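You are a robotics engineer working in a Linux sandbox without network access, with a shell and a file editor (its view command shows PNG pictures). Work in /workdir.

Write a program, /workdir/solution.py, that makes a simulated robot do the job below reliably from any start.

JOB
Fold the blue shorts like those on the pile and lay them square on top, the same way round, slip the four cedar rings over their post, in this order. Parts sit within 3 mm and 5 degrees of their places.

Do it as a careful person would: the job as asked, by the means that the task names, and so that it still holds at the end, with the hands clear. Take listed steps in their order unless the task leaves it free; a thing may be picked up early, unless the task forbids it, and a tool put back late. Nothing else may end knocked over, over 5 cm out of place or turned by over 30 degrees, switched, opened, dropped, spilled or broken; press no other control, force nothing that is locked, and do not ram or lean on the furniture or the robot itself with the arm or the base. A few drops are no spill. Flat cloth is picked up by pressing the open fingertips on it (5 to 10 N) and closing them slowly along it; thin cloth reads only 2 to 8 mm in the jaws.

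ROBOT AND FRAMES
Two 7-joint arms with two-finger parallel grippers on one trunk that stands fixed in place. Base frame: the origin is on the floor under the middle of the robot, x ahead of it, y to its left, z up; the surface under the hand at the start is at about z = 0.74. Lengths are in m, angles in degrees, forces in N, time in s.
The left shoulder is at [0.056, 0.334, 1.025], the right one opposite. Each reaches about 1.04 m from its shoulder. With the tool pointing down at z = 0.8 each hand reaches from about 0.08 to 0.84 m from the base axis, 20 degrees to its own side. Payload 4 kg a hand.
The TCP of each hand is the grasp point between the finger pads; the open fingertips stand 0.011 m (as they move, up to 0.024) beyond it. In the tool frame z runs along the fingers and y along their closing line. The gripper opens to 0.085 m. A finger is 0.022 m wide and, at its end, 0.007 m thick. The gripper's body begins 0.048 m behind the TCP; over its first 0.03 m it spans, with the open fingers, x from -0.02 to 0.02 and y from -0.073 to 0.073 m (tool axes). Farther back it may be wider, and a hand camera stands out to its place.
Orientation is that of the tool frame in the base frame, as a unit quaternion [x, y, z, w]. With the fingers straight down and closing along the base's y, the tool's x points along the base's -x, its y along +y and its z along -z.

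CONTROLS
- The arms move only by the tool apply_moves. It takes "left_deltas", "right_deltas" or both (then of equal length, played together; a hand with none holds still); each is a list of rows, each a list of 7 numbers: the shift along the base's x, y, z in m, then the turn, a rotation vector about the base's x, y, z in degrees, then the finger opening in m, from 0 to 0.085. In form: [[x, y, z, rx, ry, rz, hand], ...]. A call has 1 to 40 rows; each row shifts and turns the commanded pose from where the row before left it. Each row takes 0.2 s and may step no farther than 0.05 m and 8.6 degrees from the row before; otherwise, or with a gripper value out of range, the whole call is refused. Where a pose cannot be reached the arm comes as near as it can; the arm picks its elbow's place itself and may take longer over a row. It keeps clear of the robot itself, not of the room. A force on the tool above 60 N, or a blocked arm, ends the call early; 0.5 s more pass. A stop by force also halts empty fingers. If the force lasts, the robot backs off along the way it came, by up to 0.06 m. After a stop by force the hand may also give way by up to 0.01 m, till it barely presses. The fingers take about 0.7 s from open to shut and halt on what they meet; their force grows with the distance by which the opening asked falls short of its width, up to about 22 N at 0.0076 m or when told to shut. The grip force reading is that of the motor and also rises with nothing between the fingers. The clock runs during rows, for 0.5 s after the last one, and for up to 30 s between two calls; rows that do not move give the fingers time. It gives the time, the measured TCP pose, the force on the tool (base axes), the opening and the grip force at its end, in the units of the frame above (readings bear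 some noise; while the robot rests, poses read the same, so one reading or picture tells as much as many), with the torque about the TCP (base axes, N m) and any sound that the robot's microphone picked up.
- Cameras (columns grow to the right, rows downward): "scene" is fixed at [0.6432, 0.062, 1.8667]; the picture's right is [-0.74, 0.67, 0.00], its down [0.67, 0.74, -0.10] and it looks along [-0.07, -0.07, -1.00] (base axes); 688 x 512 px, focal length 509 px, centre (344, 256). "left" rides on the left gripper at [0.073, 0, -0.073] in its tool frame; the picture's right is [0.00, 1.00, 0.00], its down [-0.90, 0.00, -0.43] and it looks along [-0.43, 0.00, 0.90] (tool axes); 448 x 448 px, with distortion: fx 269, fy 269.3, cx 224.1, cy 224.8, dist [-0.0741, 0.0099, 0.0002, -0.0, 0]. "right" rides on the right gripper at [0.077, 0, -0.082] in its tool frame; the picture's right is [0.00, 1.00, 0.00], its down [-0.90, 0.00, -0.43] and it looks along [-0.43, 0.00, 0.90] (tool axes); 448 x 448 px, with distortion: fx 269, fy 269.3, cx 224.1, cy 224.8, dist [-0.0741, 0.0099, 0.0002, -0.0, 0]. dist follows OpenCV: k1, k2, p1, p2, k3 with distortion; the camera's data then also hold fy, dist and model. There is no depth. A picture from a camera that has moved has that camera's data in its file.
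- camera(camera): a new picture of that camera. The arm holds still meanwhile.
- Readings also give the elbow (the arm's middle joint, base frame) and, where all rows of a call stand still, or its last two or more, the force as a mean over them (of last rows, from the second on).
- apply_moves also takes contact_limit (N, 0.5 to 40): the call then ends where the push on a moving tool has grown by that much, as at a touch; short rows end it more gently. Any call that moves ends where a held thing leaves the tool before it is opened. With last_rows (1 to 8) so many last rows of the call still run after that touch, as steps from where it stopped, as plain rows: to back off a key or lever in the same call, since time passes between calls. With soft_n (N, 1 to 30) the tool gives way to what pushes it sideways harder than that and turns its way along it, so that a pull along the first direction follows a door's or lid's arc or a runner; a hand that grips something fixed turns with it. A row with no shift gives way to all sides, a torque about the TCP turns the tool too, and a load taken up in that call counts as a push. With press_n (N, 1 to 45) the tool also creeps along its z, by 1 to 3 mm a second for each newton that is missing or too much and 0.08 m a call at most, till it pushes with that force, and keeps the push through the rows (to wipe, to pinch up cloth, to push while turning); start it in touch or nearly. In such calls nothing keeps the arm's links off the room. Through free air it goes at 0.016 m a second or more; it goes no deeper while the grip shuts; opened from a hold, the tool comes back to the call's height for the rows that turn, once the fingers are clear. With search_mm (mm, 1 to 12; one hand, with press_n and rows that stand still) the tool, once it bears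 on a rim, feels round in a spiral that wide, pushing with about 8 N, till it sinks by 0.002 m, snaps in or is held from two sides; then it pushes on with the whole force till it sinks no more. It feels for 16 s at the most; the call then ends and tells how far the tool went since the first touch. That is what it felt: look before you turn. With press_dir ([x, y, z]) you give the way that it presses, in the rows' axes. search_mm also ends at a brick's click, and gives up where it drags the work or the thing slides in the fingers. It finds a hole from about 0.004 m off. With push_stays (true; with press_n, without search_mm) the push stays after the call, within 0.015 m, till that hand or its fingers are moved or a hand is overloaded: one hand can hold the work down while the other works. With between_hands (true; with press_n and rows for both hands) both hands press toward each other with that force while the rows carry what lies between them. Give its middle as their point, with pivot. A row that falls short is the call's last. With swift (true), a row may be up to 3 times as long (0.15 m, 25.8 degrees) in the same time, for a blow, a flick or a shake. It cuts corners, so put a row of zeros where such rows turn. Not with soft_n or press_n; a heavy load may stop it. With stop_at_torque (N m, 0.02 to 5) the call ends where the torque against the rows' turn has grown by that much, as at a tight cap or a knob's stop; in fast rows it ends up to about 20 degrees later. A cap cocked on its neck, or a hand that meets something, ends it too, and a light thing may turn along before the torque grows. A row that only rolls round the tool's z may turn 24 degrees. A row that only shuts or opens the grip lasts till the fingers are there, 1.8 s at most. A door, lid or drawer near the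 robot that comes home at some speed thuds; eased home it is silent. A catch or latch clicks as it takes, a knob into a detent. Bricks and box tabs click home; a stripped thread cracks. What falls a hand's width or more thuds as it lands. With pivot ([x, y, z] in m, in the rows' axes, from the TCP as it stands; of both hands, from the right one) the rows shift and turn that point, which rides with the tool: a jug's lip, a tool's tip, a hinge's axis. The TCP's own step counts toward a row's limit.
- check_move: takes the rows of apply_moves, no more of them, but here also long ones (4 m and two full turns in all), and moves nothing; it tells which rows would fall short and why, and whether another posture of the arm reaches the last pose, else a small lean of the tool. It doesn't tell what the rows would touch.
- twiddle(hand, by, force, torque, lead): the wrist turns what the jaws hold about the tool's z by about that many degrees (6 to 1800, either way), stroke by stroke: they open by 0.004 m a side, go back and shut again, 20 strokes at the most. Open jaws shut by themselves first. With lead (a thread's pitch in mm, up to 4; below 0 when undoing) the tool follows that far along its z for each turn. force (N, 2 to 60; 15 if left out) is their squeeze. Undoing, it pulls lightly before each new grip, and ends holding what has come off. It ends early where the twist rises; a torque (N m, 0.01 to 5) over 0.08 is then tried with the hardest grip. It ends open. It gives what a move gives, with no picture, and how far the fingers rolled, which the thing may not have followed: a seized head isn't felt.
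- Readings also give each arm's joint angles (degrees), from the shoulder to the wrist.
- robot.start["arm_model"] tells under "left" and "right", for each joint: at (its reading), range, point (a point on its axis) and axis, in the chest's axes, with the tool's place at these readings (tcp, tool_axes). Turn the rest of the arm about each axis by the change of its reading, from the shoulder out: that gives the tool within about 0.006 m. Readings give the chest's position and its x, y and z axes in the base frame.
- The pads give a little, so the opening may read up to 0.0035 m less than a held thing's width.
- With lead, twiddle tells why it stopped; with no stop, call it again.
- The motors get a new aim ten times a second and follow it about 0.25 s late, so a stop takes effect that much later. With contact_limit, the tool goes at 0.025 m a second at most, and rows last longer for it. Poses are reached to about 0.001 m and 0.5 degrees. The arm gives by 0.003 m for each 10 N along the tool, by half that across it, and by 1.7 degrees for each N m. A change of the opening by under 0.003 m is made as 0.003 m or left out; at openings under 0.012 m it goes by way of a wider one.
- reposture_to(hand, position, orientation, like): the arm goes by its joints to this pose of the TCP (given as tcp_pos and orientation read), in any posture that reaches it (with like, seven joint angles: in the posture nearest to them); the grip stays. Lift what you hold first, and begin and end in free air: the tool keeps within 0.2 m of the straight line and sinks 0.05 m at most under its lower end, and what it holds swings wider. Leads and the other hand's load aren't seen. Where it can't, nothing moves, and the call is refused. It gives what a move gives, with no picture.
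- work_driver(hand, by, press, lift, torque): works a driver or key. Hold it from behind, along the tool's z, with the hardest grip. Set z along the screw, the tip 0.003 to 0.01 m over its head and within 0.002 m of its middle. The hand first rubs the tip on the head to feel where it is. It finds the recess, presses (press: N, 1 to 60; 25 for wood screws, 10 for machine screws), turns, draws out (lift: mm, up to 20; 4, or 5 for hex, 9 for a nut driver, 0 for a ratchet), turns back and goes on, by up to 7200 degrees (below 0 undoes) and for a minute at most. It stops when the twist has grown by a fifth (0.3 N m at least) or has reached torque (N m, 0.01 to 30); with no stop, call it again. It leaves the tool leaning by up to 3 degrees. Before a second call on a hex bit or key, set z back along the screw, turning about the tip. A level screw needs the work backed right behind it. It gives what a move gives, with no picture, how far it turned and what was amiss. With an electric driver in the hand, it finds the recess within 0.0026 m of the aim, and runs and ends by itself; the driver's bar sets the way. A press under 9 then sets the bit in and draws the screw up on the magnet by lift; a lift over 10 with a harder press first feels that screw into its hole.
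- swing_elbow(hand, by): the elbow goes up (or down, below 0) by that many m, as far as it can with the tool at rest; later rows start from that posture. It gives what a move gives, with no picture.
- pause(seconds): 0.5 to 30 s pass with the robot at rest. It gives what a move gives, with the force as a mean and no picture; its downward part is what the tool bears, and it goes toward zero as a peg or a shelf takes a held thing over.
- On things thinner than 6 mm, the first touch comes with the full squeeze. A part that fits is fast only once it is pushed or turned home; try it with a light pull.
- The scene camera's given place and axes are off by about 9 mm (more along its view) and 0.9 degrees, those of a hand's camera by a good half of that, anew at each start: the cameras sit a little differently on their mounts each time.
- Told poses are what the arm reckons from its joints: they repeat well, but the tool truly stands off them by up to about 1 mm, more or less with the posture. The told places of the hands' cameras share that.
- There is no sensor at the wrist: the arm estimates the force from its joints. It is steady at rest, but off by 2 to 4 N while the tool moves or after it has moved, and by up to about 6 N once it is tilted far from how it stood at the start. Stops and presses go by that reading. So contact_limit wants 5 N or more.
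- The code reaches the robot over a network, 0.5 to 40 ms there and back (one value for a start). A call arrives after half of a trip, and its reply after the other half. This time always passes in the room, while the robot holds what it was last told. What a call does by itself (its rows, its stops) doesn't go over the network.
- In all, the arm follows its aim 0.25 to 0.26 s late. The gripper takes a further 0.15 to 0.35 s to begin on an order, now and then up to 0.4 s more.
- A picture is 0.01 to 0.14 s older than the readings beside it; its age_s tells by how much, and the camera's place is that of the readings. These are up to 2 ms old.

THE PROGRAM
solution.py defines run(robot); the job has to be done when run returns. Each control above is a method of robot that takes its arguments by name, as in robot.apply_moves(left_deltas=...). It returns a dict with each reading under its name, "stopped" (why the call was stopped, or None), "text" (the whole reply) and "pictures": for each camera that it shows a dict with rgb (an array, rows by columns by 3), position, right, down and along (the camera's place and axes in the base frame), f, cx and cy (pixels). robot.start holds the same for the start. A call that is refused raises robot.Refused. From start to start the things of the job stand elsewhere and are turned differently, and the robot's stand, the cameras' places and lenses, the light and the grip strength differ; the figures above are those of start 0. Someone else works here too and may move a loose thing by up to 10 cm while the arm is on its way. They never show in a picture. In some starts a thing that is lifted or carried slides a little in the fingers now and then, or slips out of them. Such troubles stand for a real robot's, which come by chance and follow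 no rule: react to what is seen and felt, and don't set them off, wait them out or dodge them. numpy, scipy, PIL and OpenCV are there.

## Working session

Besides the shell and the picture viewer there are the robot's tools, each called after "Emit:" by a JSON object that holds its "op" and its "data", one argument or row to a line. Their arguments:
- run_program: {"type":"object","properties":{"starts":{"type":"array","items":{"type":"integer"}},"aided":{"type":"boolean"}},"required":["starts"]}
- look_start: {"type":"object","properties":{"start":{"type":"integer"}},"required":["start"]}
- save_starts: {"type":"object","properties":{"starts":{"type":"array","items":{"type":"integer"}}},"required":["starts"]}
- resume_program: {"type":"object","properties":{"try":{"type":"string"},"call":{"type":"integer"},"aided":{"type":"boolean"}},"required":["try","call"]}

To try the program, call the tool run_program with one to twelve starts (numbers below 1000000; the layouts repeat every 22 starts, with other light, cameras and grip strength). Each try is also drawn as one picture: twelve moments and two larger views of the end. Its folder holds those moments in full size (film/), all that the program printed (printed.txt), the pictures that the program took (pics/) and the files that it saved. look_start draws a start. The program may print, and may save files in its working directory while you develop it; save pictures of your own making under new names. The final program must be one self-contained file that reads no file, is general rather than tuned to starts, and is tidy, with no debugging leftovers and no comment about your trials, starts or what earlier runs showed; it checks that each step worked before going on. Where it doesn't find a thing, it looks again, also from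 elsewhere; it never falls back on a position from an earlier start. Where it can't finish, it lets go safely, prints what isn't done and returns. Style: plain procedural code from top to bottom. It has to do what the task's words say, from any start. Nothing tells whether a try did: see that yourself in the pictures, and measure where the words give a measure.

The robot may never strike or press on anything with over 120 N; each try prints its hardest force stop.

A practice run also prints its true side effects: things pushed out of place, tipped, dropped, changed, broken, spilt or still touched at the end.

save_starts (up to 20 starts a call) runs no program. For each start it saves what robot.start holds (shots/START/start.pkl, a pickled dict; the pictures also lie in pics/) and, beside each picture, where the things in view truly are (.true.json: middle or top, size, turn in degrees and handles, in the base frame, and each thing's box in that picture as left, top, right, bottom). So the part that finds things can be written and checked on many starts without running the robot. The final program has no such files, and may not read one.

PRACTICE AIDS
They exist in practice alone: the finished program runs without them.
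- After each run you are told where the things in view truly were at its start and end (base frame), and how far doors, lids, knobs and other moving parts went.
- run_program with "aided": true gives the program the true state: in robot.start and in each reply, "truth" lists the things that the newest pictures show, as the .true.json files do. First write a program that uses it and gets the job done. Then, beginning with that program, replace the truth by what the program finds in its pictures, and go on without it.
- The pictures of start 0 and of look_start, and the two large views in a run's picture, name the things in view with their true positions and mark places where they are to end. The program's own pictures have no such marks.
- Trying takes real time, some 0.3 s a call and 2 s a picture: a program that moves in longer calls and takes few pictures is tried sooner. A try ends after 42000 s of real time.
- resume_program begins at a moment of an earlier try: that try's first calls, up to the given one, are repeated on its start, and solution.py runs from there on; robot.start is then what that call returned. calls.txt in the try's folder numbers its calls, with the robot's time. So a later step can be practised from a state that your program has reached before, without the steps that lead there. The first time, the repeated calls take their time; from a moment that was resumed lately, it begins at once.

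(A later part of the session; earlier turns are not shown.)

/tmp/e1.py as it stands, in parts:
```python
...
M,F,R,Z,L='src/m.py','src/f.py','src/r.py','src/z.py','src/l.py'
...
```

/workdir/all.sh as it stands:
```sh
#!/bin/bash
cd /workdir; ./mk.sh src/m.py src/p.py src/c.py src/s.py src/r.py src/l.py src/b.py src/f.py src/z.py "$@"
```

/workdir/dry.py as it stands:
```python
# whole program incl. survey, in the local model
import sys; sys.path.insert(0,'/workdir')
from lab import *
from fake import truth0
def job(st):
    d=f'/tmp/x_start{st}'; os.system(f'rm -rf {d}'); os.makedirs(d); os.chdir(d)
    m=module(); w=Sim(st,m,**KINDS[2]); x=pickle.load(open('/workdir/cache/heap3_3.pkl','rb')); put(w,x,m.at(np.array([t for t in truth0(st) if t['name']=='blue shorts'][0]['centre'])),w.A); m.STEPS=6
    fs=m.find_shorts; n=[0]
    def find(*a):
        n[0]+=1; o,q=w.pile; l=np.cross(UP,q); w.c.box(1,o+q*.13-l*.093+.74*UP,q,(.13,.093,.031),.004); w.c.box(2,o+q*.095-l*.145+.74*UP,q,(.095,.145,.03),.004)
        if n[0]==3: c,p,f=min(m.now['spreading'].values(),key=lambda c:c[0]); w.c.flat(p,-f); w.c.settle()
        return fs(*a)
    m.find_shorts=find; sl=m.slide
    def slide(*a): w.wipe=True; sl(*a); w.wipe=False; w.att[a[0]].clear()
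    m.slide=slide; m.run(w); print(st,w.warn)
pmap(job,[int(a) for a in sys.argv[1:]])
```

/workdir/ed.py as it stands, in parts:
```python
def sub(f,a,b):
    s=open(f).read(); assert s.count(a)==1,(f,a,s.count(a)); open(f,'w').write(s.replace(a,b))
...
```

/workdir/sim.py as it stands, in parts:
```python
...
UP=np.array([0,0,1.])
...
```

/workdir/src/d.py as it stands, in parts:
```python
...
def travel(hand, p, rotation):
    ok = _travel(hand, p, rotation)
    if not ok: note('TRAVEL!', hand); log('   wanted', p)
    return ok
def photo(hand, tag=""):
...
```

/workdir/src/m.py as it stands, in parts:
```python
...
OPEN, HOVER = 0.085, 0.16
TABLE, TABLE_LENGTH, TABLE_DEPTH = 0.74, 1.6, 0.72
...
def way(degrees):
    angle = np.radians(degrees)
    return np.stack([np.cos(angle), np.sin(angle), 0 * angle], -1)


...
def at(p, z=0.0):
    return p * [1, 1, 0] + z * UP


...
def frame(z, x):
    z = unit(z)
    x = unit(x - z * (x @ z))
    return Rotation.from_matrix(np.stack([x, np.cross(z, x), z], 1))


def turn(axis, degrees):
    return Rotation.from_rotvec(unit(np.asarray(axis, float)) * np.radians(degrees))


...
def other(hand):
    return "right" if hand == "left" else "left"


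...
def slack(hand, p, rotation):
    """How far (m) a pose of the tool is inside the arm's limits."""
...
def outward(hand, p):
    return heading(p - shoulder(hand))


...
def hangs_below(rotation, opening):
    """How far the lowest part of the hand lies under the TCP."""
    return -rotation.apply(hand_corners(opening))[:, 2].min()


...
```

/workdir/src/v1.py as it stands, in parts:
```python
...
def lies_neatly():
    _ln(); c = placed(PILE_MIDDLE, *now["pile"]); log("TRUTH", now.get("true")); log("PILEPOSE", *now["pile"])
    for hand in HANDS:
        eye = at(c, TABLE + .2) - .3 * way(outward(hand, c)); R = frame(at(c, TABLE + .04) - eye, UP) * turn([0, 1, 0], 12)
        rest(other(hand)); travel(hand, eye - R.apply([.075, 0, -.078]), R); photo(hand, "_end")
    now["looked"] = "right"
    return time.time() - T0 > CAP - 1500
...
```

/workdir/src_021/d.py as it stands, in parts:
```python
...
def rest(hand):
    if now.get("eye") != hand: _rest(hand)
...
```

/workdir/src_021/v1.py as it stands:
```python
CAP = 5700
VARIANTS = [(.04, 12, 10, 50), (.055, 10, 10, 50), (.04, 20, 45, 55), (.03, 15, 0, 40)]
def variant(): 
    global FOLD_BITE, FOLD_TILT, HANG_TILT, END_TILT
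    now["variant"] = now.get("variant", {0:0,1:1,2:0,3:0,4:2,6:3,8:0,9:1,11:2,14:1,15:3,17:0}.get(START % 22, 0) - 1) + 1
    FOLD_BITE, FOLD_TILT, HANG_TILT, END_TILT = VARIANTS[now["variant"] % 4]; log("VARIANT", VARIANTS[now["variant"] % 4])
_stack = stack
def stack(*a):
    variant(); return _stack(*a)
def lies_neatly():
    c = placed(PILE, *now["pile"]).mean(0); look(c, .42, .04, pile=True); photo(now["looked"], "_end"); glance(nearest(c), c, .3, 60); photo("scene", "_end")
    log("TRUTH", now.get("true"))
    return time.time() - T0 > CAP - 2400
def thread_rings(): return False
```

```bash
cd /workdir && sed -n 1,70p sim.py | cut -c1-240; grep -n "^>\|^<\|VIEW\|PHOTO" /tmp/x_start3/log.txt | cut -c1-150 | tail -40
```

```text
# stand-in world with my own cloth model, driven by the real program
import sys,os,time,pickle,numpy as np,cv2
from scipy.spatial.transform import Rotation as Rot
import cloth as C
from world import World,PILES,TAB
from fake import Fake,module
UP=np.array([0,0,1.])
class Sim(World):
    def __init__(s,st,m,**kw):
        super().__init__(st,m); s.cloth=('none',0,0); s.c=C.Cloth(**kw); s.att={h:{} for h in m.HANDS}; s.awake=0; s.film=[]; s.filming=0; s.simt=0; s.toponly=False; s.quiet=False
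        s.c.box(0,s.O+s.A*.36+.64*UP,s.A,(.36,.8,.1)); o,a=s.pile; l=m.leftward(a)
        s.c.box(1,o+a*.13-l*.093+.74*UP,a,(.13,.093,.031),.004); s.c.box(2,o+a*.095-l*.145+.74*UP,a,(.095,.145,.03),.004)
        s.cur={h:s.state(h) for h in m.HANDS}; s.hist={h:[] for h in m.HANDS}
    def flag(s,kind,v):
        kind=kind+':'+''.join([f.function for f in __import__('inspect').stack(0) if f.function in ('open_out','spread','halve','stack','look','fetch','take_up','slide')][:1])
        if not s.quiet: s.warn[kind]=round(max(s.warn.get(kind,0),float(v)),3)
    def state(s,h):
        """fingertip frames as 14 numbers"""
        p,R=s.pose(h); g=s.op[h]; M=R.as_matrix(); t=p+M[:,2]*s.m.tip_length(g); return np.r_[t,M.T.ravel(),g]
    def tips(s,q):
        M=q[3:12].reshape(3,3); return [q[:3]+k*(max(q[12],s.wad)/2+.001)*M[1] for k in (1,-1)],M
    wad=.008; inner=True; rim=np.float32([(0,.179),(.04,.181),(.13,.229),(.265,.264),(.467,.293),(.467,.055),(.285,0),(.467,-.055),(.467,-.293),(.265,-.264),(.13,-.229),(.04,-.181),(0,-.179)])*1e3
    def advance(s,goal,T):
        c=s.c; n=int(round(T/.008)); first=dict(s.cur)
        for h in goal: s.hist[h]=s.hist[h][-30:] or [first[h]]*30
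        for j in range(n):
            att=[]
            for h in goal:
                H=s.hist[h]; H.append(first[h]+(goal[h]-first[h])*(j+1)/n); a,b=np.mean(H[-26:-1],0),np.mean(H[-25:],0); A=s.att[h]
                if b[12]>a[12]+1e-6 and b[12]>.012 and A and a[12]>s.least[h]+.004: A.clear()
                ta,Ma=s.tips(a); tb,Mb=s.tips(b)
                for f in (0,1):
                    low=tb[f]-Mb[0]*.01*np.clip(4*Mb[0,2],-1,1)
                    if f not in A and (b[12]>.008 or s.wipe and f==0) and (b[12]<a[12]-1e-6 or abs(b[12]-a[12])<1e-7 and np.linalg.norm((b-a)[:2])>2e-4 and low[2]<s.floor(low)+.003) and low[2]<s.floor(low)+.012:
                        pts=[]
                        for u in ((-.009,0,.009) if abs(Mb[0,2])<.3 else np.array([.01,.003])*-np.sign(Mb[0,2])):
                            hit=c.under(tb[f]+u*Mb[0]); hit=hit[-1:] if s.toponly else hit
                            pts+=[[k,w,Mb@(c.at(k,w)-tb[f]),np.array([u,0,-.001-.0022*i])] for i,(k,w,z) in enumerate(hit)]
                        if pts: A[f]=pts; s.least=getattr(s,'least',{}); s.least[h]=b[12]
                    if f==1 and len(A)==2 and A[0] and A[1] and not getattr(s,'seen',{}).get(h) is A[1]:
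                        s.seen={**getattr(s,'seen',{}),h:A[1]}; uv=[np.mean([w@c.uv[c.T[k]] for k,w,_,_ in A[g][-1:]],0) for g in (0,1)]
                        d=[cv2.pointPolygonTest(s.rim,(float(u[0]*1e3),float(u[1]*1e3)),True) for u in uv]
                        if not (min(uv[0][0],uv[1][0])>.3 and uv[0][1]*uv[1][1]<0): A[int(np.argmin(d)) if not s.inner else int(np.argmax([np.linalg.norm(t-c.x.mean(0)) for t in tb]))]=[]
                    if f in A and (b[12]>.05 and tb[f][2]>s.floor(low)+.02 or s.wipe and low[2]>s.floor(low)+.004): del A[f]
                    for pt in A.get(f,()):
                        o=pt[2]; pt[2]=o+np.clip(pt[3]-o,-.0008,.0008); att.append((pt[0],pt[1],ta[f]+o@Ma,tb[f]+pt[2]@Mb))
                if A: s.least[h]=min(s.least[h],b[12])
            if att: s.awake=60
            if s.awake:
                c.step(att); s.simt+=.008
                if j==n-1: s.pull=max([np.linalg.norm(c.at(k,w)-b) for k,w,_,b in att] or [0])
                if not att: s.awake=s.awake-1 if np.percentile(abs(c.v),98)<.01 or s.awake<30 else s.awake-.15; s.awake=max(s.awake,0)
                if s.filming and int(s.simt/s.filming)>len(s.film): s.film.append(c.x.copy())
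        s.cur=dict(goal)
    def floor(s,p):
        o,a=s.pile; return .74+.031*(s.m.depth_in(p,o,a,(0,.26),(-.29,0))>0)
    def check(s):
        World.check(s) if not s.quiet else 0
        g={h:s.state(h) for h in s.m.HANDS}
        if s.jump: s.cur=g; s.hist={h:[] for h in g}
        else: s.advance(g,.2+(5*max(abs(g[h][12]-s.cur[h][12]) for h in g) if max(np.linalg.norm(g[h][:3]-s.cur[h][:3]) for h in g)<.012 else 0))
    jump=False; pull=0; wipe=False
    def apply_moves(s,**k):
        if k.get('contact_limit') and k.get('left_deltas') and k.get('right_deltas'):
            for a,b in zip(k['left_deltas'],k['right_deltas']):
                World.apply_moves(s,left_deltas=[a],right_deltas=[b])
                if s.pull>.0012: break
        else: World.apply_moves(s,**k)
        s.advance(s.cur,.5)
        for h in s.m.HANDS:
175:   PHOTO 48 _end left
177:   PHOTO 49 _end right
180:VIEW 11 pic 50 None {'own_corners': None, 'neck': None, 'top_z': None, 'lies_open': None}
181:> take_up real=84 [0.327, -0.697, 0.74]
187:< take_up None
188:VIEW 12 pic 56 0.076 {'own_corners': None, 'neck': None, 'top_z': None, 'lies_open': None}
189:< find_waist None
190:> open_out real=92 0.05
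193:< grip True
194:> tauten real=93 0.28 0.475
197:< tauten 0.255
198:> lay real=95 right [0.578, [0.492, -0.506, 0.74], [-0.866, -0.5, 0.0]] 0.255 {'left': 0.44, 'right': 0.44} 0.74 0
201:< lay True
202:VIEW 13 pic 58 0.075 {'own_corners': None, 'neck': None, 'top_z': None, 'lies_open': None}
203:< find_waist None
204:> open_out real=102 0.024
208:< grip False
209:< fold_shorts False
210:> move_pile real=104 [[0.348, -0.667, 0.74], [0.676, -0.737, 0.0]] 0.012 False
211:> push real=104 [[0.348, -0.667, 0.74], [0.676, -0.737, 0.0]]
215:< push True
217:VIEW 14 pic 61 0.131 {'own_corners': None, 'neck': None, 'top_z': None, 'lies_open': None}
218:< fit_shape [[0.345, -0.383, 0.74], [0.996, -0.089, -0.0], 0.217]
220:> push real=105 [[0.348, -0.667, 0.74], [0.676, -0.737, 0.0]]
224:< push True
226:VIEW 15 pic 63 0.064 {'own_corners': None, 'neck': None, 'top_z': None, 'lies_open': None}
227:< fit_shape [[0.375, -0.611, 0.74], [0.874, -0.486, -0.0], 0.038]
229:> push real=106 [[0.348, -0.667, 0.74], [0.676, -0.737, 0.0]]
233:< push True
235:VIEW 16 pic 65 0.064 {'own_corners': None, 'neck': None, 'top_z': None, 'lies_open': None}
236:< fit_shape [[0.29, -0.64, 0.74], [0.816, -0.578, -0.0], 0.038]
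238:> push real=107 [[0.348, -0.667, 0.74], [0.676, -0.737, 0.0]]
242:< push True
244:VIEW 17 pic 67 0.063 {'own_corners': None, 'neck': None, 'top_z': None, 'lies_open': None}
245:< fit_shape [[0.309, -0.685, 0.74], [0.798, -0.603, -0.0], 0.039]
247:> push real=107 [[0.348, -0.667, 0.74], [0.676, -0.737, 0.0]]
251:< push True
253:VIEW 18 pic 69 0.064 {'own_corners': None, 'neck': None, 'top_z': None, 'lies_open': None}
254:< fit_shape [[0.305, -0.687, 0.74], [0.797, -0.604, -0.0], 0.038]
256:< move_pile True
```

```bash
cd /workdir && python3 - <<'E'
from ed import *
sub('sim.py',"""('open_out','spread','halve','stack','look','fetch','take_up','slide')][:1])""","""('open_out','spread','halve','stack','look','fetch','take_up','slide','lies_neatly','push','drag','thread','shift','survey','let_go','lay','grip')][:2])""")
sub('src/v1.py',"""        eye = at(c, TABLE + .2) - .3 * way(outward(hand, c)); R = frame(at(c, TABLE + .04) - eye, UP) * turn([0, 1, 0], 12)
        rest(other(hand)); travel(hand, eye - R.apply([.075, 0, -.078]), R); photo(hand, "_end")""",
"""        for z, back in ((.2, .3), (.24, .27), (.28, .24), (.3, .2), (.33, .14), (.35, .05)):
            eye = at(c, TABLE + z) - back * way(outward(hand, c)); R = frame(at(c, TABLE + .04) - eye, way(outward(hand, c))) * turn([0, 1, 0], 20)
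            p = eye - R.apply([.075, 0, -.078])
            if slack(hand, p, R) > 0 and p[2] - hangs_below(R, OPEN) > TABLE + .09: rest(other(hand)); travel(hand, p, R); photo(hand, "_end"); break""")
E
./all.sh src/d.py src/v1.py && export OMP_NUM_THREADS=1 && time python3 dry.py 3 11
```

```text
Not done: the shorts do not lie folded on the pile.
Not done: the post is not back in its place.
Not done: not all four rings are on the post.
11 {'j7:surveysurvey': 168.471}
Not done: the shorts do not lie folded on the pile.
Not done: the post is not back in its place.
Not done: not all four rings are on the post.
3 {'reach:shift': 0.047, 'close:shift': 0.018}
real	1m38.311s
user	3m10.853s
sys	0m1.479s
```

Emit:
{"op": "run_program", "data": {
  "starts": [0,1,3,4,6,8,9,11,15,17,12,20],
  "aided": true
}}

```text
start 0: the program ran to its end; ended at 591 s after 248 calls; force stops 0; side effects: none; picture: runs/023_start0/film.png
truly, at the start (base frame, m): blue shorts middle [0.654, -0.004, 0.766], its own corners (two of the hem, then the upper outer ends) [[0.682, 0.072, 0.741], [0.689, -0.104, 0.741], [0.649, 0.007, 0.761], [0.679, 0.017, 0.768]], the middle of its top edge [0.695, 0.068, 0.764], 21% lying open; ring post middle [0.663, 0.256, 0.782], turned 16.0 degrees; cedar ring middle [0.472, 0.262, 0.747], turned 90.0 degrees; cedar ring middle [0.787, 0.353, 0.747], turned 44.0 degrees; cedar ring middle [0.578, -0.149, 0.747], turned -119.0 degrees; cedar ring middle [0.522, -0.428, 0.747], turned 6.0 degrees
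truly, at the end (base frame, m): blue shorts middle [0.653, 0.033, 0.745], its own corners (two of the hem, then the upper outer ends) [[0.995, -0.072, 0.764], [0.489, -0.275, 0.746], [0.408, 0.179, 0.743], [0.71, 0.302, 0.741]], the middle of its top edge [0.573, 0.253, 0.742], 92% lying open; ring post middle [0.624, 0.56, 0.782], turned 46.0 degrees; cedar ring middle [0.504, 0.578, 0.747], turned 128.0 degrees; cedar ring middle [0.542, 0.659, 0.747], turned -42.0 degrees
Not done: the shorts do not lie folded on the pile.
Not done: the post is not back in its place.
Not done: not all four rings are on the post.

start 1: the program ran to its end; ended at 567 s after 233 calls; force stops 0; side effects: none; picture: runs/023_start1/film.png
truly, at the start (base frame, m): blue shorts middle [0.724, -0.12, 0.766], its own corners (two of the hem, then the upper outer ends) [[0.748, -0.043, 0.741], [0.764, -0.219, 0.741], [0.718, -0.11, 0.761], [0.748, -0.099, 0.768]], the middle of its top edge [0.761, -0.047, 0.764], 21% lying open; ring post middle [0.564, 0.245, 0.782], turned -19.0 degrees; cedar ring middle [0.664, 0.211, 0.747], turned 34.0 degrees; cedar ring middle [0.658, 0.096, 0.747], turned -125.0 degrees; cedar ring middle [0.531, -0.667, 0.747], turned -39.0 degrees; cedar ring middle [0.583, -0.313, 0.747], turned 82.0 degrees
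truly, at the end (base frame, m): blue shorts middle [0.819, 0.053, 0.757], its own corners (two of the hem, then the upper outer ends) [[0.934, 0.29, 0.747], [1.009, -0.135, 0.765], [0.735, 0.006, 0.751], [0.664, 0.224, 0.753]], the middle of its top edge [0.752, 0.098, 0.764], 30% lying open; ring post middle [0.603, 0.462, 0.782], turned 4.0 degrees; cedar ring middle [0.682, 0.562, 0.747], turned 65.0 degrees; cedar ring middle [0.723, 0.462, 0.747], turned -92.0 degrees; cedar ring middle [0.603, -0.718, 0.747], turned 43.0 degrees
Not done: the shorts do not lie folded on the pile.
Not done: the post is not back in its place.
Not done: not all four rings are on the post.

start 3: the program ran to its end; ended at 620 s after 279 calls; force stops 0; side effects: none; picture: runs/023_start3/film.png
truly, at the start (base frame, m): blue shorts middle [0.6, -0.447, 0.766], its own corners (two of the hem, then the upper outer ends) [[0.673, -0.414, 0.741], [0.553, -0.542, 0.741], [0.604, -0.436, 0.761], [0.632, -0.451, 0.768]], the middle of its top edge [0.679, -0.426, 0.764], 21% lying open; ring post middle [0.862, -0.115, 0.782], turned 4.0 degrees; cedar ring middle [0.729, -0.23, 0.747], turned -39.0 degrees; cedar ring middle [0.73, -0.105, 0.747], turned 137.0 degrees; cedar ring middle [0.451, -0.578, 0.747], turned -150.0 degrees; cedar ring middle [0.176, -0.706, 0.747], turned 61.0 degrees
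truly, at the end (base frame, m): blue shorts middle [0.609, -0.474, 0.75], its own corners (two of the hem, then the upper outer ends) [[0.793, -0.681, 0.742], [0.664, -0.285, 0.756], [0.387, -0.352, 0.75], [0.719, -0.326, 0.747]], the middle of its top edge [0.549, -0.32, 0.742], 52% lying open; ring post middle [0.788, -0.035, 0.782], turned 7.0 degrees; cedar ring middle [0.977, -0.133, 0.747], turned -35.0 degrees; cedar ring middle [0.935, 0.079, 0.747], turned 152.0 degrees; cedar ring middle [0.032, -0.826, 0.747], turned 148.0 degrees; cedar ring middle [0.089, -0.742, 0.747], turned 49.0 degrees; folded shorts middle [0.332, -0.874, 0.764], turned -137.0 degrees; folded shorts middle [0.326, -0.868, 0.748], turned -139.0 degrees
Not done: the shorts do not lie folded on the pile.
Not done: the post is not back in its place.
Not done: not all four rings are on the post.

start 4: the program ran to its end; ended at 573 s after 234 calls; force stops 0; side effects: none; picture: runs/023_start4/film.png
truly, at the start (base frame, m): blue shorts middle [0.639, 0.286, 0.766], its own corners (two of the hem, then the upper outer ends) [[0.673, 0.359, 0.741], [0.666, 0.183, 0.741], [0.635, 0.297, 0.761], [0.666, 0.304, 0.768]], the middle of its top edge [0.686, 0.354, 0.764], 21% lying open; ring post middle [0.54, 0.729, 0.782], turned 155.0 degrees; cedar ring middle [0.563, 0.831, 0.747], turned -40.0 degrees; cedar ring middle [0.58, 0.619, 0.747], turned -13.0 degrees; cedar ring middle [0.467, -0.061, 0.747], turned 76.0 degrees; cedar ring middle [0.515, -0.199, 0.747], turned 95.0 degrees; folded shorts middle [0.731, -0.082, 0.764], turned -83.0 degrees
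truly, at the end (base frame, m): blue shorts middle [0.854, 0.342, 0.758], its own corners (two of the hem, then the upper outer ends) [[0.886, 0.483, 0.761], [0.867, 0.1, 0.761], [0.857, 0.393, 0.773], [0.765, 0.428, 0.751]], the middle of its top edge [0.876, 0.387, 0.742], 32% lying open; ring post middle [0.545, 0.958, 0.782], turned 168.0 degrees; cedar ring middle [0.646, 0.857, 0.747], turned -1.0 degrees; cedar ring middle [0.486, -0.101, 0.747], turned 72.0 degrees; cedar ring middle [0.506, -0.241, 0.747], turned 89.0 degrees
Not done: the shorts do not lie folded on the pile.
Not done: the post is not back in its place.
Not done: not all four rings are on the post.

start 6: the program ran to its end; ended at 634 s after 263 calls; force stops 0; side effects: none; picture: runs/023_start6/film.png
truly, at the start (base frame, m): blue shorts middle [0.664, 0.093, 0.766], its own corners (two of the hem, then the upper outer ends) [[0.668, 0.174, 0.741], [0.727, 0.008, 0.741], [0.656, 0.102, 0.761], [0.682, 0.12, 0.768]], the middle of its top edge [0.682, 0.174, 0.764], 21% lying open; ring post middle [0.758, 0.306, 0.782], turned 8.0 degrees; cedar ring middle [0.488, 0.447, 0.747], turned 158.0 degrees; cedar ring middle [0.607, 0.474, 0.747], turned -147.0 degrees; cedar ring middle [0.563, -0.208, 0.747], turned 166.0 degrees; cedar ring middle [0.55, -0.277, 0.747], turned 87.0 degrees; folded shorts middle [0.821, -0.346, 0.764], turned -75.0 degrees
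truly, at the end (base frame, m): blue shorts middle [0.792, -0.342, 0.785], its own corners (two of the hem, then the upper outer ends) [[0.894, -0.434, 0.79], [0.91, -0.459, 0.774], [0.933, -0.396, 0.775], [0.948, -0.342, 0.78]], the middle of its top edge [0.911, -0.232, 0.792], 30% lying open; ring post middle [0.671, 0.657, 0.782], turned 38.0 degrees; cedar ring middle [0.968, -0.561, 0.747], turned 89.0 degrees; cedar ring middle [0.55, 0.659, 0.747], turned -130.0 degrees; cedar ring middle [0.511, -0.443, 0.747], turned 138.0 degrees; cedar ring middle [0.55, 0.757, 0.747], turned 177.0 degrees
Not done: the post is not back in its place.
Not done: not all four rings are on the post.

start 8: the program ran to its end; ended at 676 s after 278 calls; force stops 0; side effects: none; picture: runs/023_start8/film.png
truly, at the start (base frame, m): blue shorts middle [0.663, -0.101, 0.766], its own corners (two of the hem, then the upper outer ends) [[0.694, -0.026, 0.741], [0.693, -0.202, 0.741], [0.659, -0.09, 0.761], [0.689, -0.082, 0.768]], the middle of its top edge [0.707, -0.031, 0.764], 21% lying open; ring post middle [0.673, 0.292, 0.782], turned 134.0 degrees; cedar ring middle [0.49, 0.452, 0.747], turned -100.0 degrees; cedar ring middle [0.72, 0.121, 0.747], turned -12.0 degrees; cedar ring middle [0.518, -0.332, 0.747], turned 40.0 degrees; cedar ring middle [0.459, -0.517, 0.747], turned -85.0 degrees; folded shorts middle [0.734, -0.452, 0.764], turned -80.0 degrees; folded shorts middle [0.728, -0.448, 0.748], turned -83.0 degrees
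truly, at the end (base frame, m): blue shorts middle [0.707, -0.435, 0.786], its own corners (two of the hem, then the upper outer ends) [[0.816, -0.538, 0.776], [0.793, -0.556, 0.777], [0.863, -0.452, 0.785], [0.843, -0.44, 0.773]], the middle of its top edge [0.829, -0.298, 0.777], 30% lying open; ring post middle [0.651, 0.454, 0.782], turned 150.0 degrees; cedar ring middle [0.49, 0.452, 0.747], turned -100.0 degrees; cedar ring middle [0.551, 0.533, 0.747], turned 30.0 degrees; cedar ring middle [0.51, -0.746, 0.747], turned -2.0 degrees; folded shorts middle [0.732, -0.451, 0.764], turned -82.0 degrees
Not done: the post is not back in its place.
Not done: not all four rings are on the post.

start 9: the program ran to its end; ended at 616 s after 258 calls; force stops 0; side effects: none; picture: runs/023_start9/film.png
truly, at the start (base frame, m): blue shorts middle [0.729, -0.045, 0.766], its own corners (two of the hem, then the upper outer ends) [[0.761, 0.029, 0.741], [0.757, -0.147, 0.741], [0.725, -0.034, 0.761], [0.755, -0.026, 0.768]], the middle of its top edge [0.774, 0.024, 0.764], 21% lying open; ring post middle [0.737, 0.387, 0.782], turned -162.0 degrees; cedar ring middle [0.557, 0.298, 0.747], turned -118.0 degrees; cedar ring middle [0.636, 0.181, 0.747], turned -151.0 degrees; cedar ring middle [0.577, -0.354, 0.747], turned 61.0 degrees; cedar ring middle [0.55, -0.151, 0.747], turned 99.0 degrees
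truly, at the end (base frame, m): blue shorts middle [0.861, -0.012, 0.759], its own corners (two of the hem, then the upper outer ends) [[0.851, -0.112, 0.746], [0.912, 0.308, 0.742], [0.749, -0.063, 0.742], [0.997, -0.193, 0.741]], the middle of its top edge [0.895, -0.116, 0.749], 33% lying open; ring post middle [0.699, 0.51, 0.782], turned -151.0 degrees; cedar ring middle [0.559, 0.512, 0.747], turned -94.0 degrees; cedar ring middle [0.6, 0.591, 0.747], turned -110.0 degrees; cedar ring middle [0.817, 0.508, 0.747], turned 127.0 degrees; cedar ring middle [0.78, 0.608, 0.747], turned 157.0 degrees
Not done: the shorts do not lie folded on the pile.
Not done: the post is not back in its place.
Not done: not all four rings are on the post.

start 11: the program ran to its end; ended at 693 s after 289 calls; force stops 0; side effects: none; picture: runs/023_start11/film.png
truly, at the start (base frame, m): blue shorts middle [0.687, -0.011, 0.766], its own corners (two of the hem, then the upper outer ends) [[0.717, 0.064, 0.741], [0.719, -0.112, 0.741], [0.683, 0.0, 0.761], [0.713, 0.009, 0.768]], the middle of its top edge [0.73, 0.059, 0.764], 21% lying open; ring post middle [0.757, 0.383, 0.782], turned -147.0 degrees; cedar ring middle [0.489, 0.225, 0.747], turned -121.0 degrees; cedar ring middle [0.625, 0.481, 0.747], turned -3.0 degrees; cedar ring middle [0.537, -0.319, 0.747], turned -75.0 degrees; cedar ring middle [0.492, -0.492, 0.747], turned 117.0 degrees
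truly, at the end (base frame, m): blue shorts middle [0.769, 0.085, 0.747], its own corners (two of the hem, then the upper outer ends) [[0.857, -0.152, 0.767], [1.051, 0.271, 0.746], [0.64, 0.325, 0.75], [0.516, -0.002, 0.754]], the middle of its top edge [0.562, 0.162, 0.743], 67% lying open; ring post middle [0.73, 0.559, 0.782], turned -132.0 degrees; cedar ring middle [0.549, 0.558, 0.747], turned -82.0 degrees; cedar ring middle [0.59, 0.637, 0.747], turned 14.0 degrees; cedar ring middle [0.848, 0.578, 0.747], turned 0.0 degrees; cedar ring middle [0.807, 0.657, 0.747], turned 139.0 degrees
Not done: the shorts do not lie folded on the pile.
Not done: the post is not back in its place.
Not done: not all four rings are on the post.

start 15: the program ran to its end; ended at 620 s after 254 calls; force stops 0; side effects: none; picture: runs/023_start15/film.png
truly, at the start (base frame, m): blue shorts middle [0.669, -0.053, 0.766], its own corners (two of the hem, then the upper outer ends) [[0.681, 0.027, 0.741], [0.725, -0.144, 0.741], [0.662, -0.044, 0.761], [0.69, -0.028, 0.768]], the middle of its top edge [0.694, 0.025, 0.764], 21% lying open; ring post middle [0.701, 0.129, 0.782], turned 98.0 degrees; cedar ring middle [0.521, 0.267, 0.747], turned -153.0 degrees; cedar ring middle [0.642, 0.225, 0.747], turned 14.0 degrees; cedar ring middle [0.485, -0.502, 0.747], turned -27.0 degrees; cedar ring middle [0.501, -0.229, 0.747], turned 37.0 degrees
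truly, at the end (base frame, m): blue shorts middle [0.857, -0.004, 0.755], its own corners (two of the hem, then the upper outer ends) [[0.651, -0.166, 0.754], [0.685, -0.174, 0.742], [0.914, 0.177, 0.778], [0.831, 0.149, 0.775]], the middle of its top edge [0.924, 0.132, 0.79], 39% lying open; ring post middle [0.702, 0.459, 0.782], turned 127.0 degrees; cedar ring middle [0.541, 0.456, 0.747], turned -130.0 degrees; cedar ring middle [0.601, 0.536, 0.747], turned 44.0 degrees; cedar ring middle [0.643, -0.743, 0.747], turned -41.0 degrees; cedar ring middle [0.544, -0.744, 0.747], turned -16.0 degrees
Not done: the shorts do not lie folded on the pile.
Not done: the post is not back in its place.
Not done: not all four rings are on the post.

start 17: the program ran to its end; ended at 609 s after 242 calls; force stops 0; side effects: none; picture: runs/023_start17/film.png
truly, at the start (base frame, m): blue shorts middle [0.719, -0.075, 0.766], its own corners (two of the hem, then the upper outer ends) [[0.773, -0.015, 0.741], [0.714, -0.181, 0.741], [0.719, -0.063, 0.761], [0.75, -0.065, 0.768]], the middle of its top edge [0.784, -0.024, 0.764], 21% lying open; ring post middle [0.605, 0.383, 0.782], turned 100.0 degrees; cedar ring middle [0.584, 0.074, 0.747], turned 121.0 degrees; cedar ring middle [0.743, 0.15, 0.747], turned 152.0 degrees; cedar ring middle [0.43, -0.171, 0.747], turned -14.0 degrees; cedar ring middle [0.563, -0.554, 0.747], turned 87.0 degrees
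truly, at the end (base frame, m): blue shorts middle [0.707, -0.013, 0.751], its own corners (two of the hem, then the upper outer ends) [[0.973, 0.125, 0.741], [0.645, -0.232, 0.746], [0.493, -0.026, 0.742], [0.574, 0.187, 0.755]], the middle of its top edge [0.521, 0.044, 0.741], 60% lying open; ring post middle [0.611, 0.459, 0.782], turned 107.0 degrees; cedar ring middle [0.53, 0.559, 0.747], turned 173.0 degrees; cedar ring middle [0.731, 0.459, 0.747], turned 176.0 degrees; cedar ring middle [0.691, 0.559, 0.747], turned 64.0 degrees
Not done: the shorts do not lie folded on the pile.
Not done: the post is not back in its place.
Not done: not all four rings are on the post.

start 12: the program ran to its end; ended at 558 s after 227 calls; force stops 0; side effects: none; picture: runs/023_start12/film.png
truly, at the start (base frame, m): blue shorts middle [0.685, -0.014, 0.766], its own corners (two of the hem, then the upper outer ends) [[0.722, 0.058, 0.741], [0.707, -0.118, 0.741], [0.682, -0.003, 0.761], [0.713, 0.003, 0.768]], the middle of its top edge [0.735, 0.051, 0.764], 21% lying open; ring post middle [0.725, 0.314, 0.782], turned 163.0 degrees; cedar ring middle [0.562, 0.135, 0.747], turned -126.0 degrees; cedar ring middle [0.513, 0.339, 0.747], turned -83.0 degrees; cedar ring middle [0.524, -0.181, 0.747], turned 107.0 degrees; cedar ring middle [0.512, -0.401, 0.747], turned 39.0 degrees
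truly, at the end (base frame, m): blue shorts middle [0.683, 0.04, 0.747], its own corners (two of the hem, then the upper outer ends) [[0.88, 0.22, 0.758], [0.559, 0.346, 0.767], [0.446, -0.091, 0.741], [0.747, -0.24, 0.764]], the middle of its top edge [0.613, -0.175, 0.742], 74% lying open; ring post middle [0.694, 0.505, 0.782], turned -180.0 degrees; cedar ring middle [0.594, 0.586, 0.747], turned -80.0 degrees; cedar ring middle [0.494, 0.586, 0.747], turned -51.0 degrees; cedar ring middle [0.554, 0.506, 0.747], turned -179.0 degrees
Not done: the shorts do not lie folded on the pile.
Not done: the post is not back in its place.
Not done: not all four rings are on the post.

start 20: the program ran to its end; ended at 654 s after 265 calls; force stops 0; side effects: none; picture: runs/023_start20/film.png
truly, at the start (base frame, m): blue shorts middle [0.595, -0.546, 0.766], its own corners (two of the hem, then the upper outer ends) [[0.67, -0.514, 0.741], [0.546, -0.64, 0.741], [0.6, -0.535, 0.761], [0.627, -0.55, 0.768]], the middle of its top edge [0.675, -0.527, 0.764], 21% lying open; ring post middle [0.927, -0.315, 0.782], turned -23.0 degrees; cedar ring middle [0.708, -0.173, 0.747], turned -179.0 degrees; cedar ring middle [0.768, -0.435, 0.747], turned -169.0 degrees; cedar ring middle [0.32, -0.523, 0.747], turned 12.0 degrees; cedar ring middle [0.145, -0.681, 0.747], turned 107.0 degrees; folded shorts middle [0.405, -0.814, 0.764], turned -135.0 degrees; folded shorts middle [0.399, -0.808, 0.748], turned -138.0 degrees
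truly, at the end (base frame, m): blue shorts middle [0.911, -0.474, 0.759], its own corners (two of the hem, then the upper outer ends) [[0.707, -0.641, 0.741], [1.081, -0.528, 0.747], [0.888, -0.251, 0.745], [1.03, -0.502, 0.766]], the middle of its top edge [1.005, -0.387, 0.744], 34% lying open; ring post middle [0.888, -0.022, 0.782], turned -3.0 degrees; cedar ring middle [0.253, -1.029, 0.747], turned 123.0 degrees; cedar ring middle [0.097, -0.932, 0.747], turned -39.0 degrees; cedar ring middle [-0.016, -0.847, 0.747], turned 85.0 degrees; folded shorts middle [0.41, -0.804, 0.764], turned -136.0 degrees; folded shorts middle [0.4, -0.794, 0.748], turned -137.0 degrees
Not done: the shorts do not lie folded on the pile.
Not done: the post is not back in its place.
Not done: not all four rings are on the post.
```

```bash
cd /workdir && cat ops.py | head -40 && python3 ops.py 023 | cut -c1-260
```

```text
# one line per run: the operations and their outcome
import sys,glob,re
for d in sorted(glob.glob(f'/workdir/runs/{sys.argv[1]}_*'),key=lambda d:int(d.split('start')[-1])):
    out=[]
    try: L=open(d+'/log.txt').read().split('\n')
    except Exception: continue
    for l in L:
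        g=re.match(r'> (open_out|spread|halve|fold_across|stack|take_up|fetch|slide) real=(\d+)',l)
        if g: out.append(f"{g[1][:5]}@{int(g[2])//60}")
        g=re.match(r'VIEW (\d+) pic \d+ (\S+)',l)
        if g: out.append(f"[{g[1]}]")
        g=re.match(r'< tauten ([\d.]+)',l)
        if g: out.append('w'+g[1][1:4])
        if l.startswith('< grip False'): out.append('MISS')
        if l.startswith('< lay False'): out.append('SLIP')
        if 'Traceback' in l: out.append('EXC')
        if 'TRAVEL!' in l: out.append('T!')
        if 'MOVE!' in l and out and 'contact' not in l: out.append('!')
    print(d.split('start')[-1],*out)
0 T! [1] [2] ! ! [3] [4] open_@13 MISS [5] open_@18 MISS [6] open_@23 ! w.40 [7] open_@44 MISS [8] open_@53 ! w.42 [9] open_@62 w.47 [10] sprea@71 ! w.29 [11] [12] [13]
1 [1] [2] ! ! ! [3] [4] open_@10 ! w.44 [5] open_@18 ! w.43 [6] open_@31 w.47 [7] open_@43 ! w.44 [8] open_@53 w.47 [9] open_@62 w.47 [10] open_@73 w.47 [11] [12] [13] [14]
3 [1] [2] ! [3] ! [4] ! [5] [6] ! [7] [8] open_@13 ! w.43 [9] sprea@24 w.32 [10] halve@35 slide@35 slide@36 w.43 [11] [12] stack@45 ! [13] [14] take_@56 ! [15] open_@65 ! w.37 [16] [17] [18] [19] [20]
4 [1] [2] ! ! ! [3] [4] open_@11 ! w.40 [5] open_@19 w.47 [6] open_@30 w.47 [7] open_@41 fetch@41 [8] open_@44 w.47 [9] open_@52 w.47 [10] open_@59 w.47 [11] open_@72 w.47 [12] [13] [14]
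6 [1] [2] ! ! [3] [4] open_@13 ! w.43 [5] open_@24 w.47 [6] open_@38 w.47 [7] sprea@46 ! w.30 [8] halve@53 slide@53 slide@54 ! w.40 [9] [10] stack@65 [11] [12] [13] [14]
8 [1] [2] ! ! [3] [4] open_@9 ! w.29 [5] open_@20 ! w.41 [6] open_@34 w.47 [7] open_@41 ! w.45 [8] open_@49 ! w.44 [9] open_@57 ! w.38 [10] sprea@67 w.32 [11] halve@83 slide@83 slide@86 ! w.40 [12] [13] stack@102 [14] [15] [16]
9 [1] [2] ! ! ! [3] [4] open_@11 w.46 [5] open_@20 w.47 [6] sprea@31 w.32 [7] halve@39 slide@39 slide@40 ! w.41 [8] [9] stack@48 [10] [11] take_@58 ! [12] open_@69 w.47 [13] [14] [15]
11 [1] [2] ! ! ! ! [3] [4] open_@15 ! w.44 [5] sprea@28 ! w.23 [6] open_@38 ! w.42 [7] open_@45 w.46 [8] open_@52 w.47 [9] open_@59 ! w.40 [10] open_@69 w.47 [11] [12] [13]
12 [1] [2] ! ! [3] [4] open_@11 ! w.23 [5] open_@22 w.47 [6] open_@35 w.47 [7] open_@42 w.47 [8] open_@50 w.46 [9] open_@59 ! w.45 [10] sprea@70 ! w.30 [11] [12] [13]
15 [1] [2] ! ! ! [3] [4] open_@10 ! w.40 [5] sprea@19 w.32 [6] halve@27 slide@27 slide@29 ! w.40 [7] [8] stack@42 [9] [10] take_@54 ! [11] open_@63 ! w.21 [12] open_@83 ! w.30 [13] [14]
17 [1] [2] ! ! [3] [4] open_@11 ! w.45 [5] open_@19 w.47 [6] open_@32 w.46 [7] open_@42 w.47 [8] sprea@53 ! w.32 [9] halve@61 slide@61 slide@62 ! w.42 [10] [11] open_@73 w.47 [12] [13]
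20 [1] [2] ! [3] ! ! [4] [5] open_@11 ! w.42 [6] sprea@21 ! w.28 [7] halve@31 ! w.4 [8] [9] stack@39 ! ! [10] [11] open_@47 MISS [12] open_@50 MISS [13] open_@53 w.47 [14] open_@64 w.47 [15] open_@73 w.38 SLIP [16] [17] [18]
```

```bash
cd /workdir && cat side.py seq.py real.py | cut -c1-260; grep -A42 "^> stack" runs/023_start6/log.txt | cut -c1-330
```

```text
import sys,glob,pickle,cv2,numpy as np
from fake import module
m=module(); ims=[]; S=int(sys.argv[2])
for st in sys.argv[4:]:
    for f in sorted(glob.glob(f'runs/{sys.argv[1]}_start{st}/s*_*.pkl')):
        if not any(k in f for k in sys.argv[3].split(',')): continue
        d=pickle.load(open(f,'rb')); p=d['pic']; T=[t for t in d['truth'] or [] if t['name']=='blue shorts']; im=np.ascontiguousarray(p['rgb'][...,::-1])
        if T:
            q=(np.array(T[0]['centre'])-p['position'])@np.array([p['right'],p['down'],p['along']]).T; c=(p['cx']+p['f']*q[0]/q[2],p['cy']+p['f']*q[1]/q[2]); n=int(p['f']*.55/q[2]); im=cv2.getRectSubPix(im,(n,n),c)
        im=cv2.resize(im,(S,S),interpolation=cv2.INTER_CUBIC); cv2.putText(im,st+' '+f.split('/')[-1][:-4],(2,11),0,.4,(0,0,255),1,cv2.LINE_AA); ims.append(im)
N=1600//S; ims+=[ims[0]*0]*(-len(ims)%N); cv2.imwrite('v/a.png',np.vstack([np.hstack(ims[k:k+N]) for k in range(0,len(ims),N)]))
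# views of each run in order, with true corners (hem green, waist red) and the next grips (orange)
import sys,real,re,cv2,numpy as np
from fake import module
m=module(); S=int(sys.argv[2]); N=int(sys.argv[3]); rows=[]
for st in sys.argv[4:]:
    st,*rng=st.split(':'); V=real.views(f'runs/{sys.argv[1]}_start{st}',.79); L=open(V[0]['d']+'/log.txt').read(); ims=[]
    for r in V:
        if r['k']<3 or rng and not int(rng[0])<=r['k']<=int(rng[1]): continue
        v=real.load(m,r); s=v['shade']; hp=s-cv2.GaussianBlur(s,(0,0),4); g=np.clip(150+hp*350+(s-np.median(s[v['mask']>0]))*100,0,255); g[v['mask']==0]=235
        im=cv2.cvtColor(g.astype(np.uint8),cv2.COLOR_GRAY2BGR); px=lambda p:tuple(int(round(x)) for x in ((np.array(p[:2])-v['points'][0,0,:2])/m.CELL)[::-1])
        for k,p in enumerate(r['truth'].get('own_corners') or []): cv2.circle(im,px(p),5,(0,160,0) if k<2 else (0,0,255),2)
        T=L[L.index(f"VIEW {r['k']} "):].split('\nVIEW')[0]; op=re.findall(r'> (open_out|spread|halve|fold_across|stack|take_up|fetch)',T); pre=T.split('< grip')[0].split('\n')[-2] if '< grip' in T else ''
        P=[np.array(eval(p)) for p in re.findall(r'[lr]:(\[.*?\])',pre)]
        for p in P: cv2.drawMarker(im,px(p),(0,140,255),cv2.MARKER_TILTED_CROSS,14,3)
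        im=cv2.resize(real.crop(im,v['mask'],165),(S,S),interpolation=cv2.INTER_AREA); cv2.putText(im,f"{r['name']} {op[-1][:5] if op else ''} {'MISS' if 'grip False' in T else ''}{'SLIP' if 'lay False' in T else ''}",(2,11),0,.38,(0,0,200),1,cv2.LINE_AA); ims
    ims+=[ims[0]*0]*(-len(ims)%N); rows+=[np.hstack(ims[k:k+N]) for k in range(0,len(ims),N)]
cv2.imwrite('v/a.png',np.vstack(rows))
import glob,re,numpy as np,cv2,pickle
def views(pattern='runs/018_*',top=.76):
    out=[]
    for d in sorted(glob.glob('/workdir/'+pattern)):
        for l in open(d+'/log.txt') if glob.glob(d+'/log.txt') else []:
            g=re.match(r'VIEW (\d+) pic (\d+) ([\d.]+) (\{.*\})',l)
            if g and glob.glob(f'{d}/v{int(g[1]):02d}.npz'):
                z=np.load(f'{d}/v{int(g[1]):02d}.npz')
                if z['origin'][2]<top: out.append(dict(name=d.split('start')[-1]+'.'+g[1],d=d,k=int(g[1]),pic=int(g[2]),truth=eval(g[4]),z=z))
    return out
def load(m,r):
    z=r['z']; n=z['mask'].shape[0]; s=np.arange(n)*m.CELL; P=z['origin']+np.stack(np.broadcast_arrays(s[:,None],s[None,:],0.),-1)
    return m.read_cloth(P,z['rgb'].astype(np.float32),z['mask'])
def crop(im,mask,n=160):
    c=np.argwhere(mask>0); c=(c.min(0)+c.max(0))/2; return np.ascontiguousarray(cv2.getRectSubPix(im,(2*n,2*n),(c[1],c[0]))[::-1,::-1])
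> stack real=3918 <view> [0.817, 0.145, 0.74] [0.784, -0.621, -0.0]
   move t=531.5 real=3958 l:[0.818, 0.142, 0.766] lean18 F[-1.6, -1.6, 2.3] g0.0598 r:[0.654, -0.056, 0.759] lean6 F[0.1, 1.0, 3.0] g0.0751 
   move t=538.2 real=4230 l:[0.804, 0.128, 0.77] lean21 F[1.9, 0.8, 4.4] g0.0068 r:[0.672, -0.034, 0.767] lean13 F[0.7, 2.3, 2.5] g0.0075 
< grip True
> lay real=4230 right [0, [0.628, -0.42, 0.74], [-0.886, -0.464, -0.0]] 0.201 {'left': 0.255, 'right': 0.255} 0.778 45
   move t=540.0 real=4300 l:[0.806, 0.104, 1.033] lean29 F[-2.2, -2.3, -2.3] g0.0054 r:[0.699, -0.074, 1.039] lean13 F[-1.0, 1.7, -3.3] g0.0071 
   PHOTO 49 _carry scene
   PHOTO 50 _carry left
   PHOTO 51 _carry right
   move t=543.4 real=4373 l:[0.864, -0.167, 1.073] lean61 F[-3.4, -2.7, -2.2] g0.0051 r:[0.956, -0.357, 1.074] lean53 F[-0.2, 0.9, -2.2] g0.0065 
   PHOTO 52 _carry scene
   PHOTO 53 _carry left
   PHOTO 54 _carry right
   move t=546.5 real=4647 l:[0.567, -0.33, 0.808] lean49 F[-0.9, -3.1, 0.5] g0.0051 r:[0.665, -0.518, 0.805] lean47 F[2.2, 0.8, 2.0] g0.0065 
   PHOTO 55 _carry scene
   PHOTO 56 _carry left
   PHOTO 57 _carry right
   move t=550.5 real=5023 l:[0.524, -0.304, 0.898] lean48 F[-1.0, -2.7, -1.5] g0.0853 r:[0.661, -0.568, 0.898] lean46 F[-1.2, 1.3, -1.2] g0.0847 
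< lay True
< stack True
VIEW 11 pic 59 0.074 {'own_corners': [[0.836, -0.454, 0.79], [0.856, -0.476, 0.774], [0.866, -0.41, 0.775], [0.868, -0.353, 0.779]], 'neck': [0.809, -0.252, 0.792], 'top_z': 0.821, 'lies_open': 0.3}
TRUTH {'name': 'blue shorts', 'centre': [0.717, -0.385, 0.785], 'corners': [[0.55, -0.333, 0.783], [0.677, -0.556, 0.781], [0.863, -0.487, 0.779], [0.799, -0.226, 0.777]], 'top_z': 0.821, 'own_corners': [[0.836, -0.454, 0.79], [0.856, -0.476, 0.774], [0.866, -0.41, 0.775], [0.868, -0.353, 0.779]], 'lies_open': 0.3, 'neck': [0.80
PILEPOSE [0.557, -0.31, 0.74] [0.886, 0.464, 0.0]
   PHOTO 60 _end left
   move t=576.6 real=5155 l:[0.577, -0.209, 0.9] lean82 F[-2.3, -3.1, 0.0] g0.0853 
   PHOTO 61 _end right
< fold_shorts True
> move_pile real=5218 [[0.657, -0.232, 0.74], [0.968, 0.252, 0.0]] 0.012 False
> push real=5218 [[0.657, -0.232, 0.74], [0.968, 0.252, 0.0]]
   move t=594.6 real=5246 r:[0.597, -0.492, 0.828] lean0 F[-0.9, 1.4, 1.0] g0.0 
   move t=596.7 real=5434 r:[0.678, -0.403, 0.769] lean1 F[-3.7, -1.3, 1.4] g0.0 
   move t=597.9 real=5550 r:[0.665, -0.418, 0.829] lean0 F[-1.0, 0.7, -1.4] g0.0 
< push True
   move t=599.3 real=5558 r:[0.665, -0.418, 0.9] lean0 F[-0.7, 0.9, -0.3] g0.0853 
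VIEW 12 pic 63 0.074 {'own_corners': [[0.896, -0.409, 0.79], [0.914, -0.433, 0.774], [0.93, -0.368, 0.775], [0.939, -0.313, 0.779]], 'neck': [0.89, -0.206, 0.792], 'top_z': 0.82, 'lies_open': 0.3}
< fit_shape [[0.632, -0.238, 0.74], [0.928, 0.372, 0.0], 0.01]
PILE [0.804, -0.326, 0.74] 21.811 guess [0.807, -0.324, 0.74] 21.462
> push real=5579 [[0.657, -0.232, 0.74], [0.968, 0.252, 0.0]]
   move t=608.6 real=5605 r:[0.782, -0.128, 0.83] lean16 F[0.3, -0.8, -1.4] g0.0 
   move t=610.1 real=5640 r:[0.818, -0.169, 0.771] lean16 F[-2.2, 3.0, 0.9] g0.0 
   move t=611.2 real=5659 r:[0.805, -0.155, 0.831] lean16 F[0.5, 1.1, 1.1] g0.0 
< push True
   move t=613.0 real=5664 r:[0.805, -0.155, 0.898] lean16 F[-0.3, 0.2, 0.9] g0.0853 
```

```bash
cd /workdir && python3 side.py 023 320 _end 6 8 3 9 15
```

```text
(no output)
```

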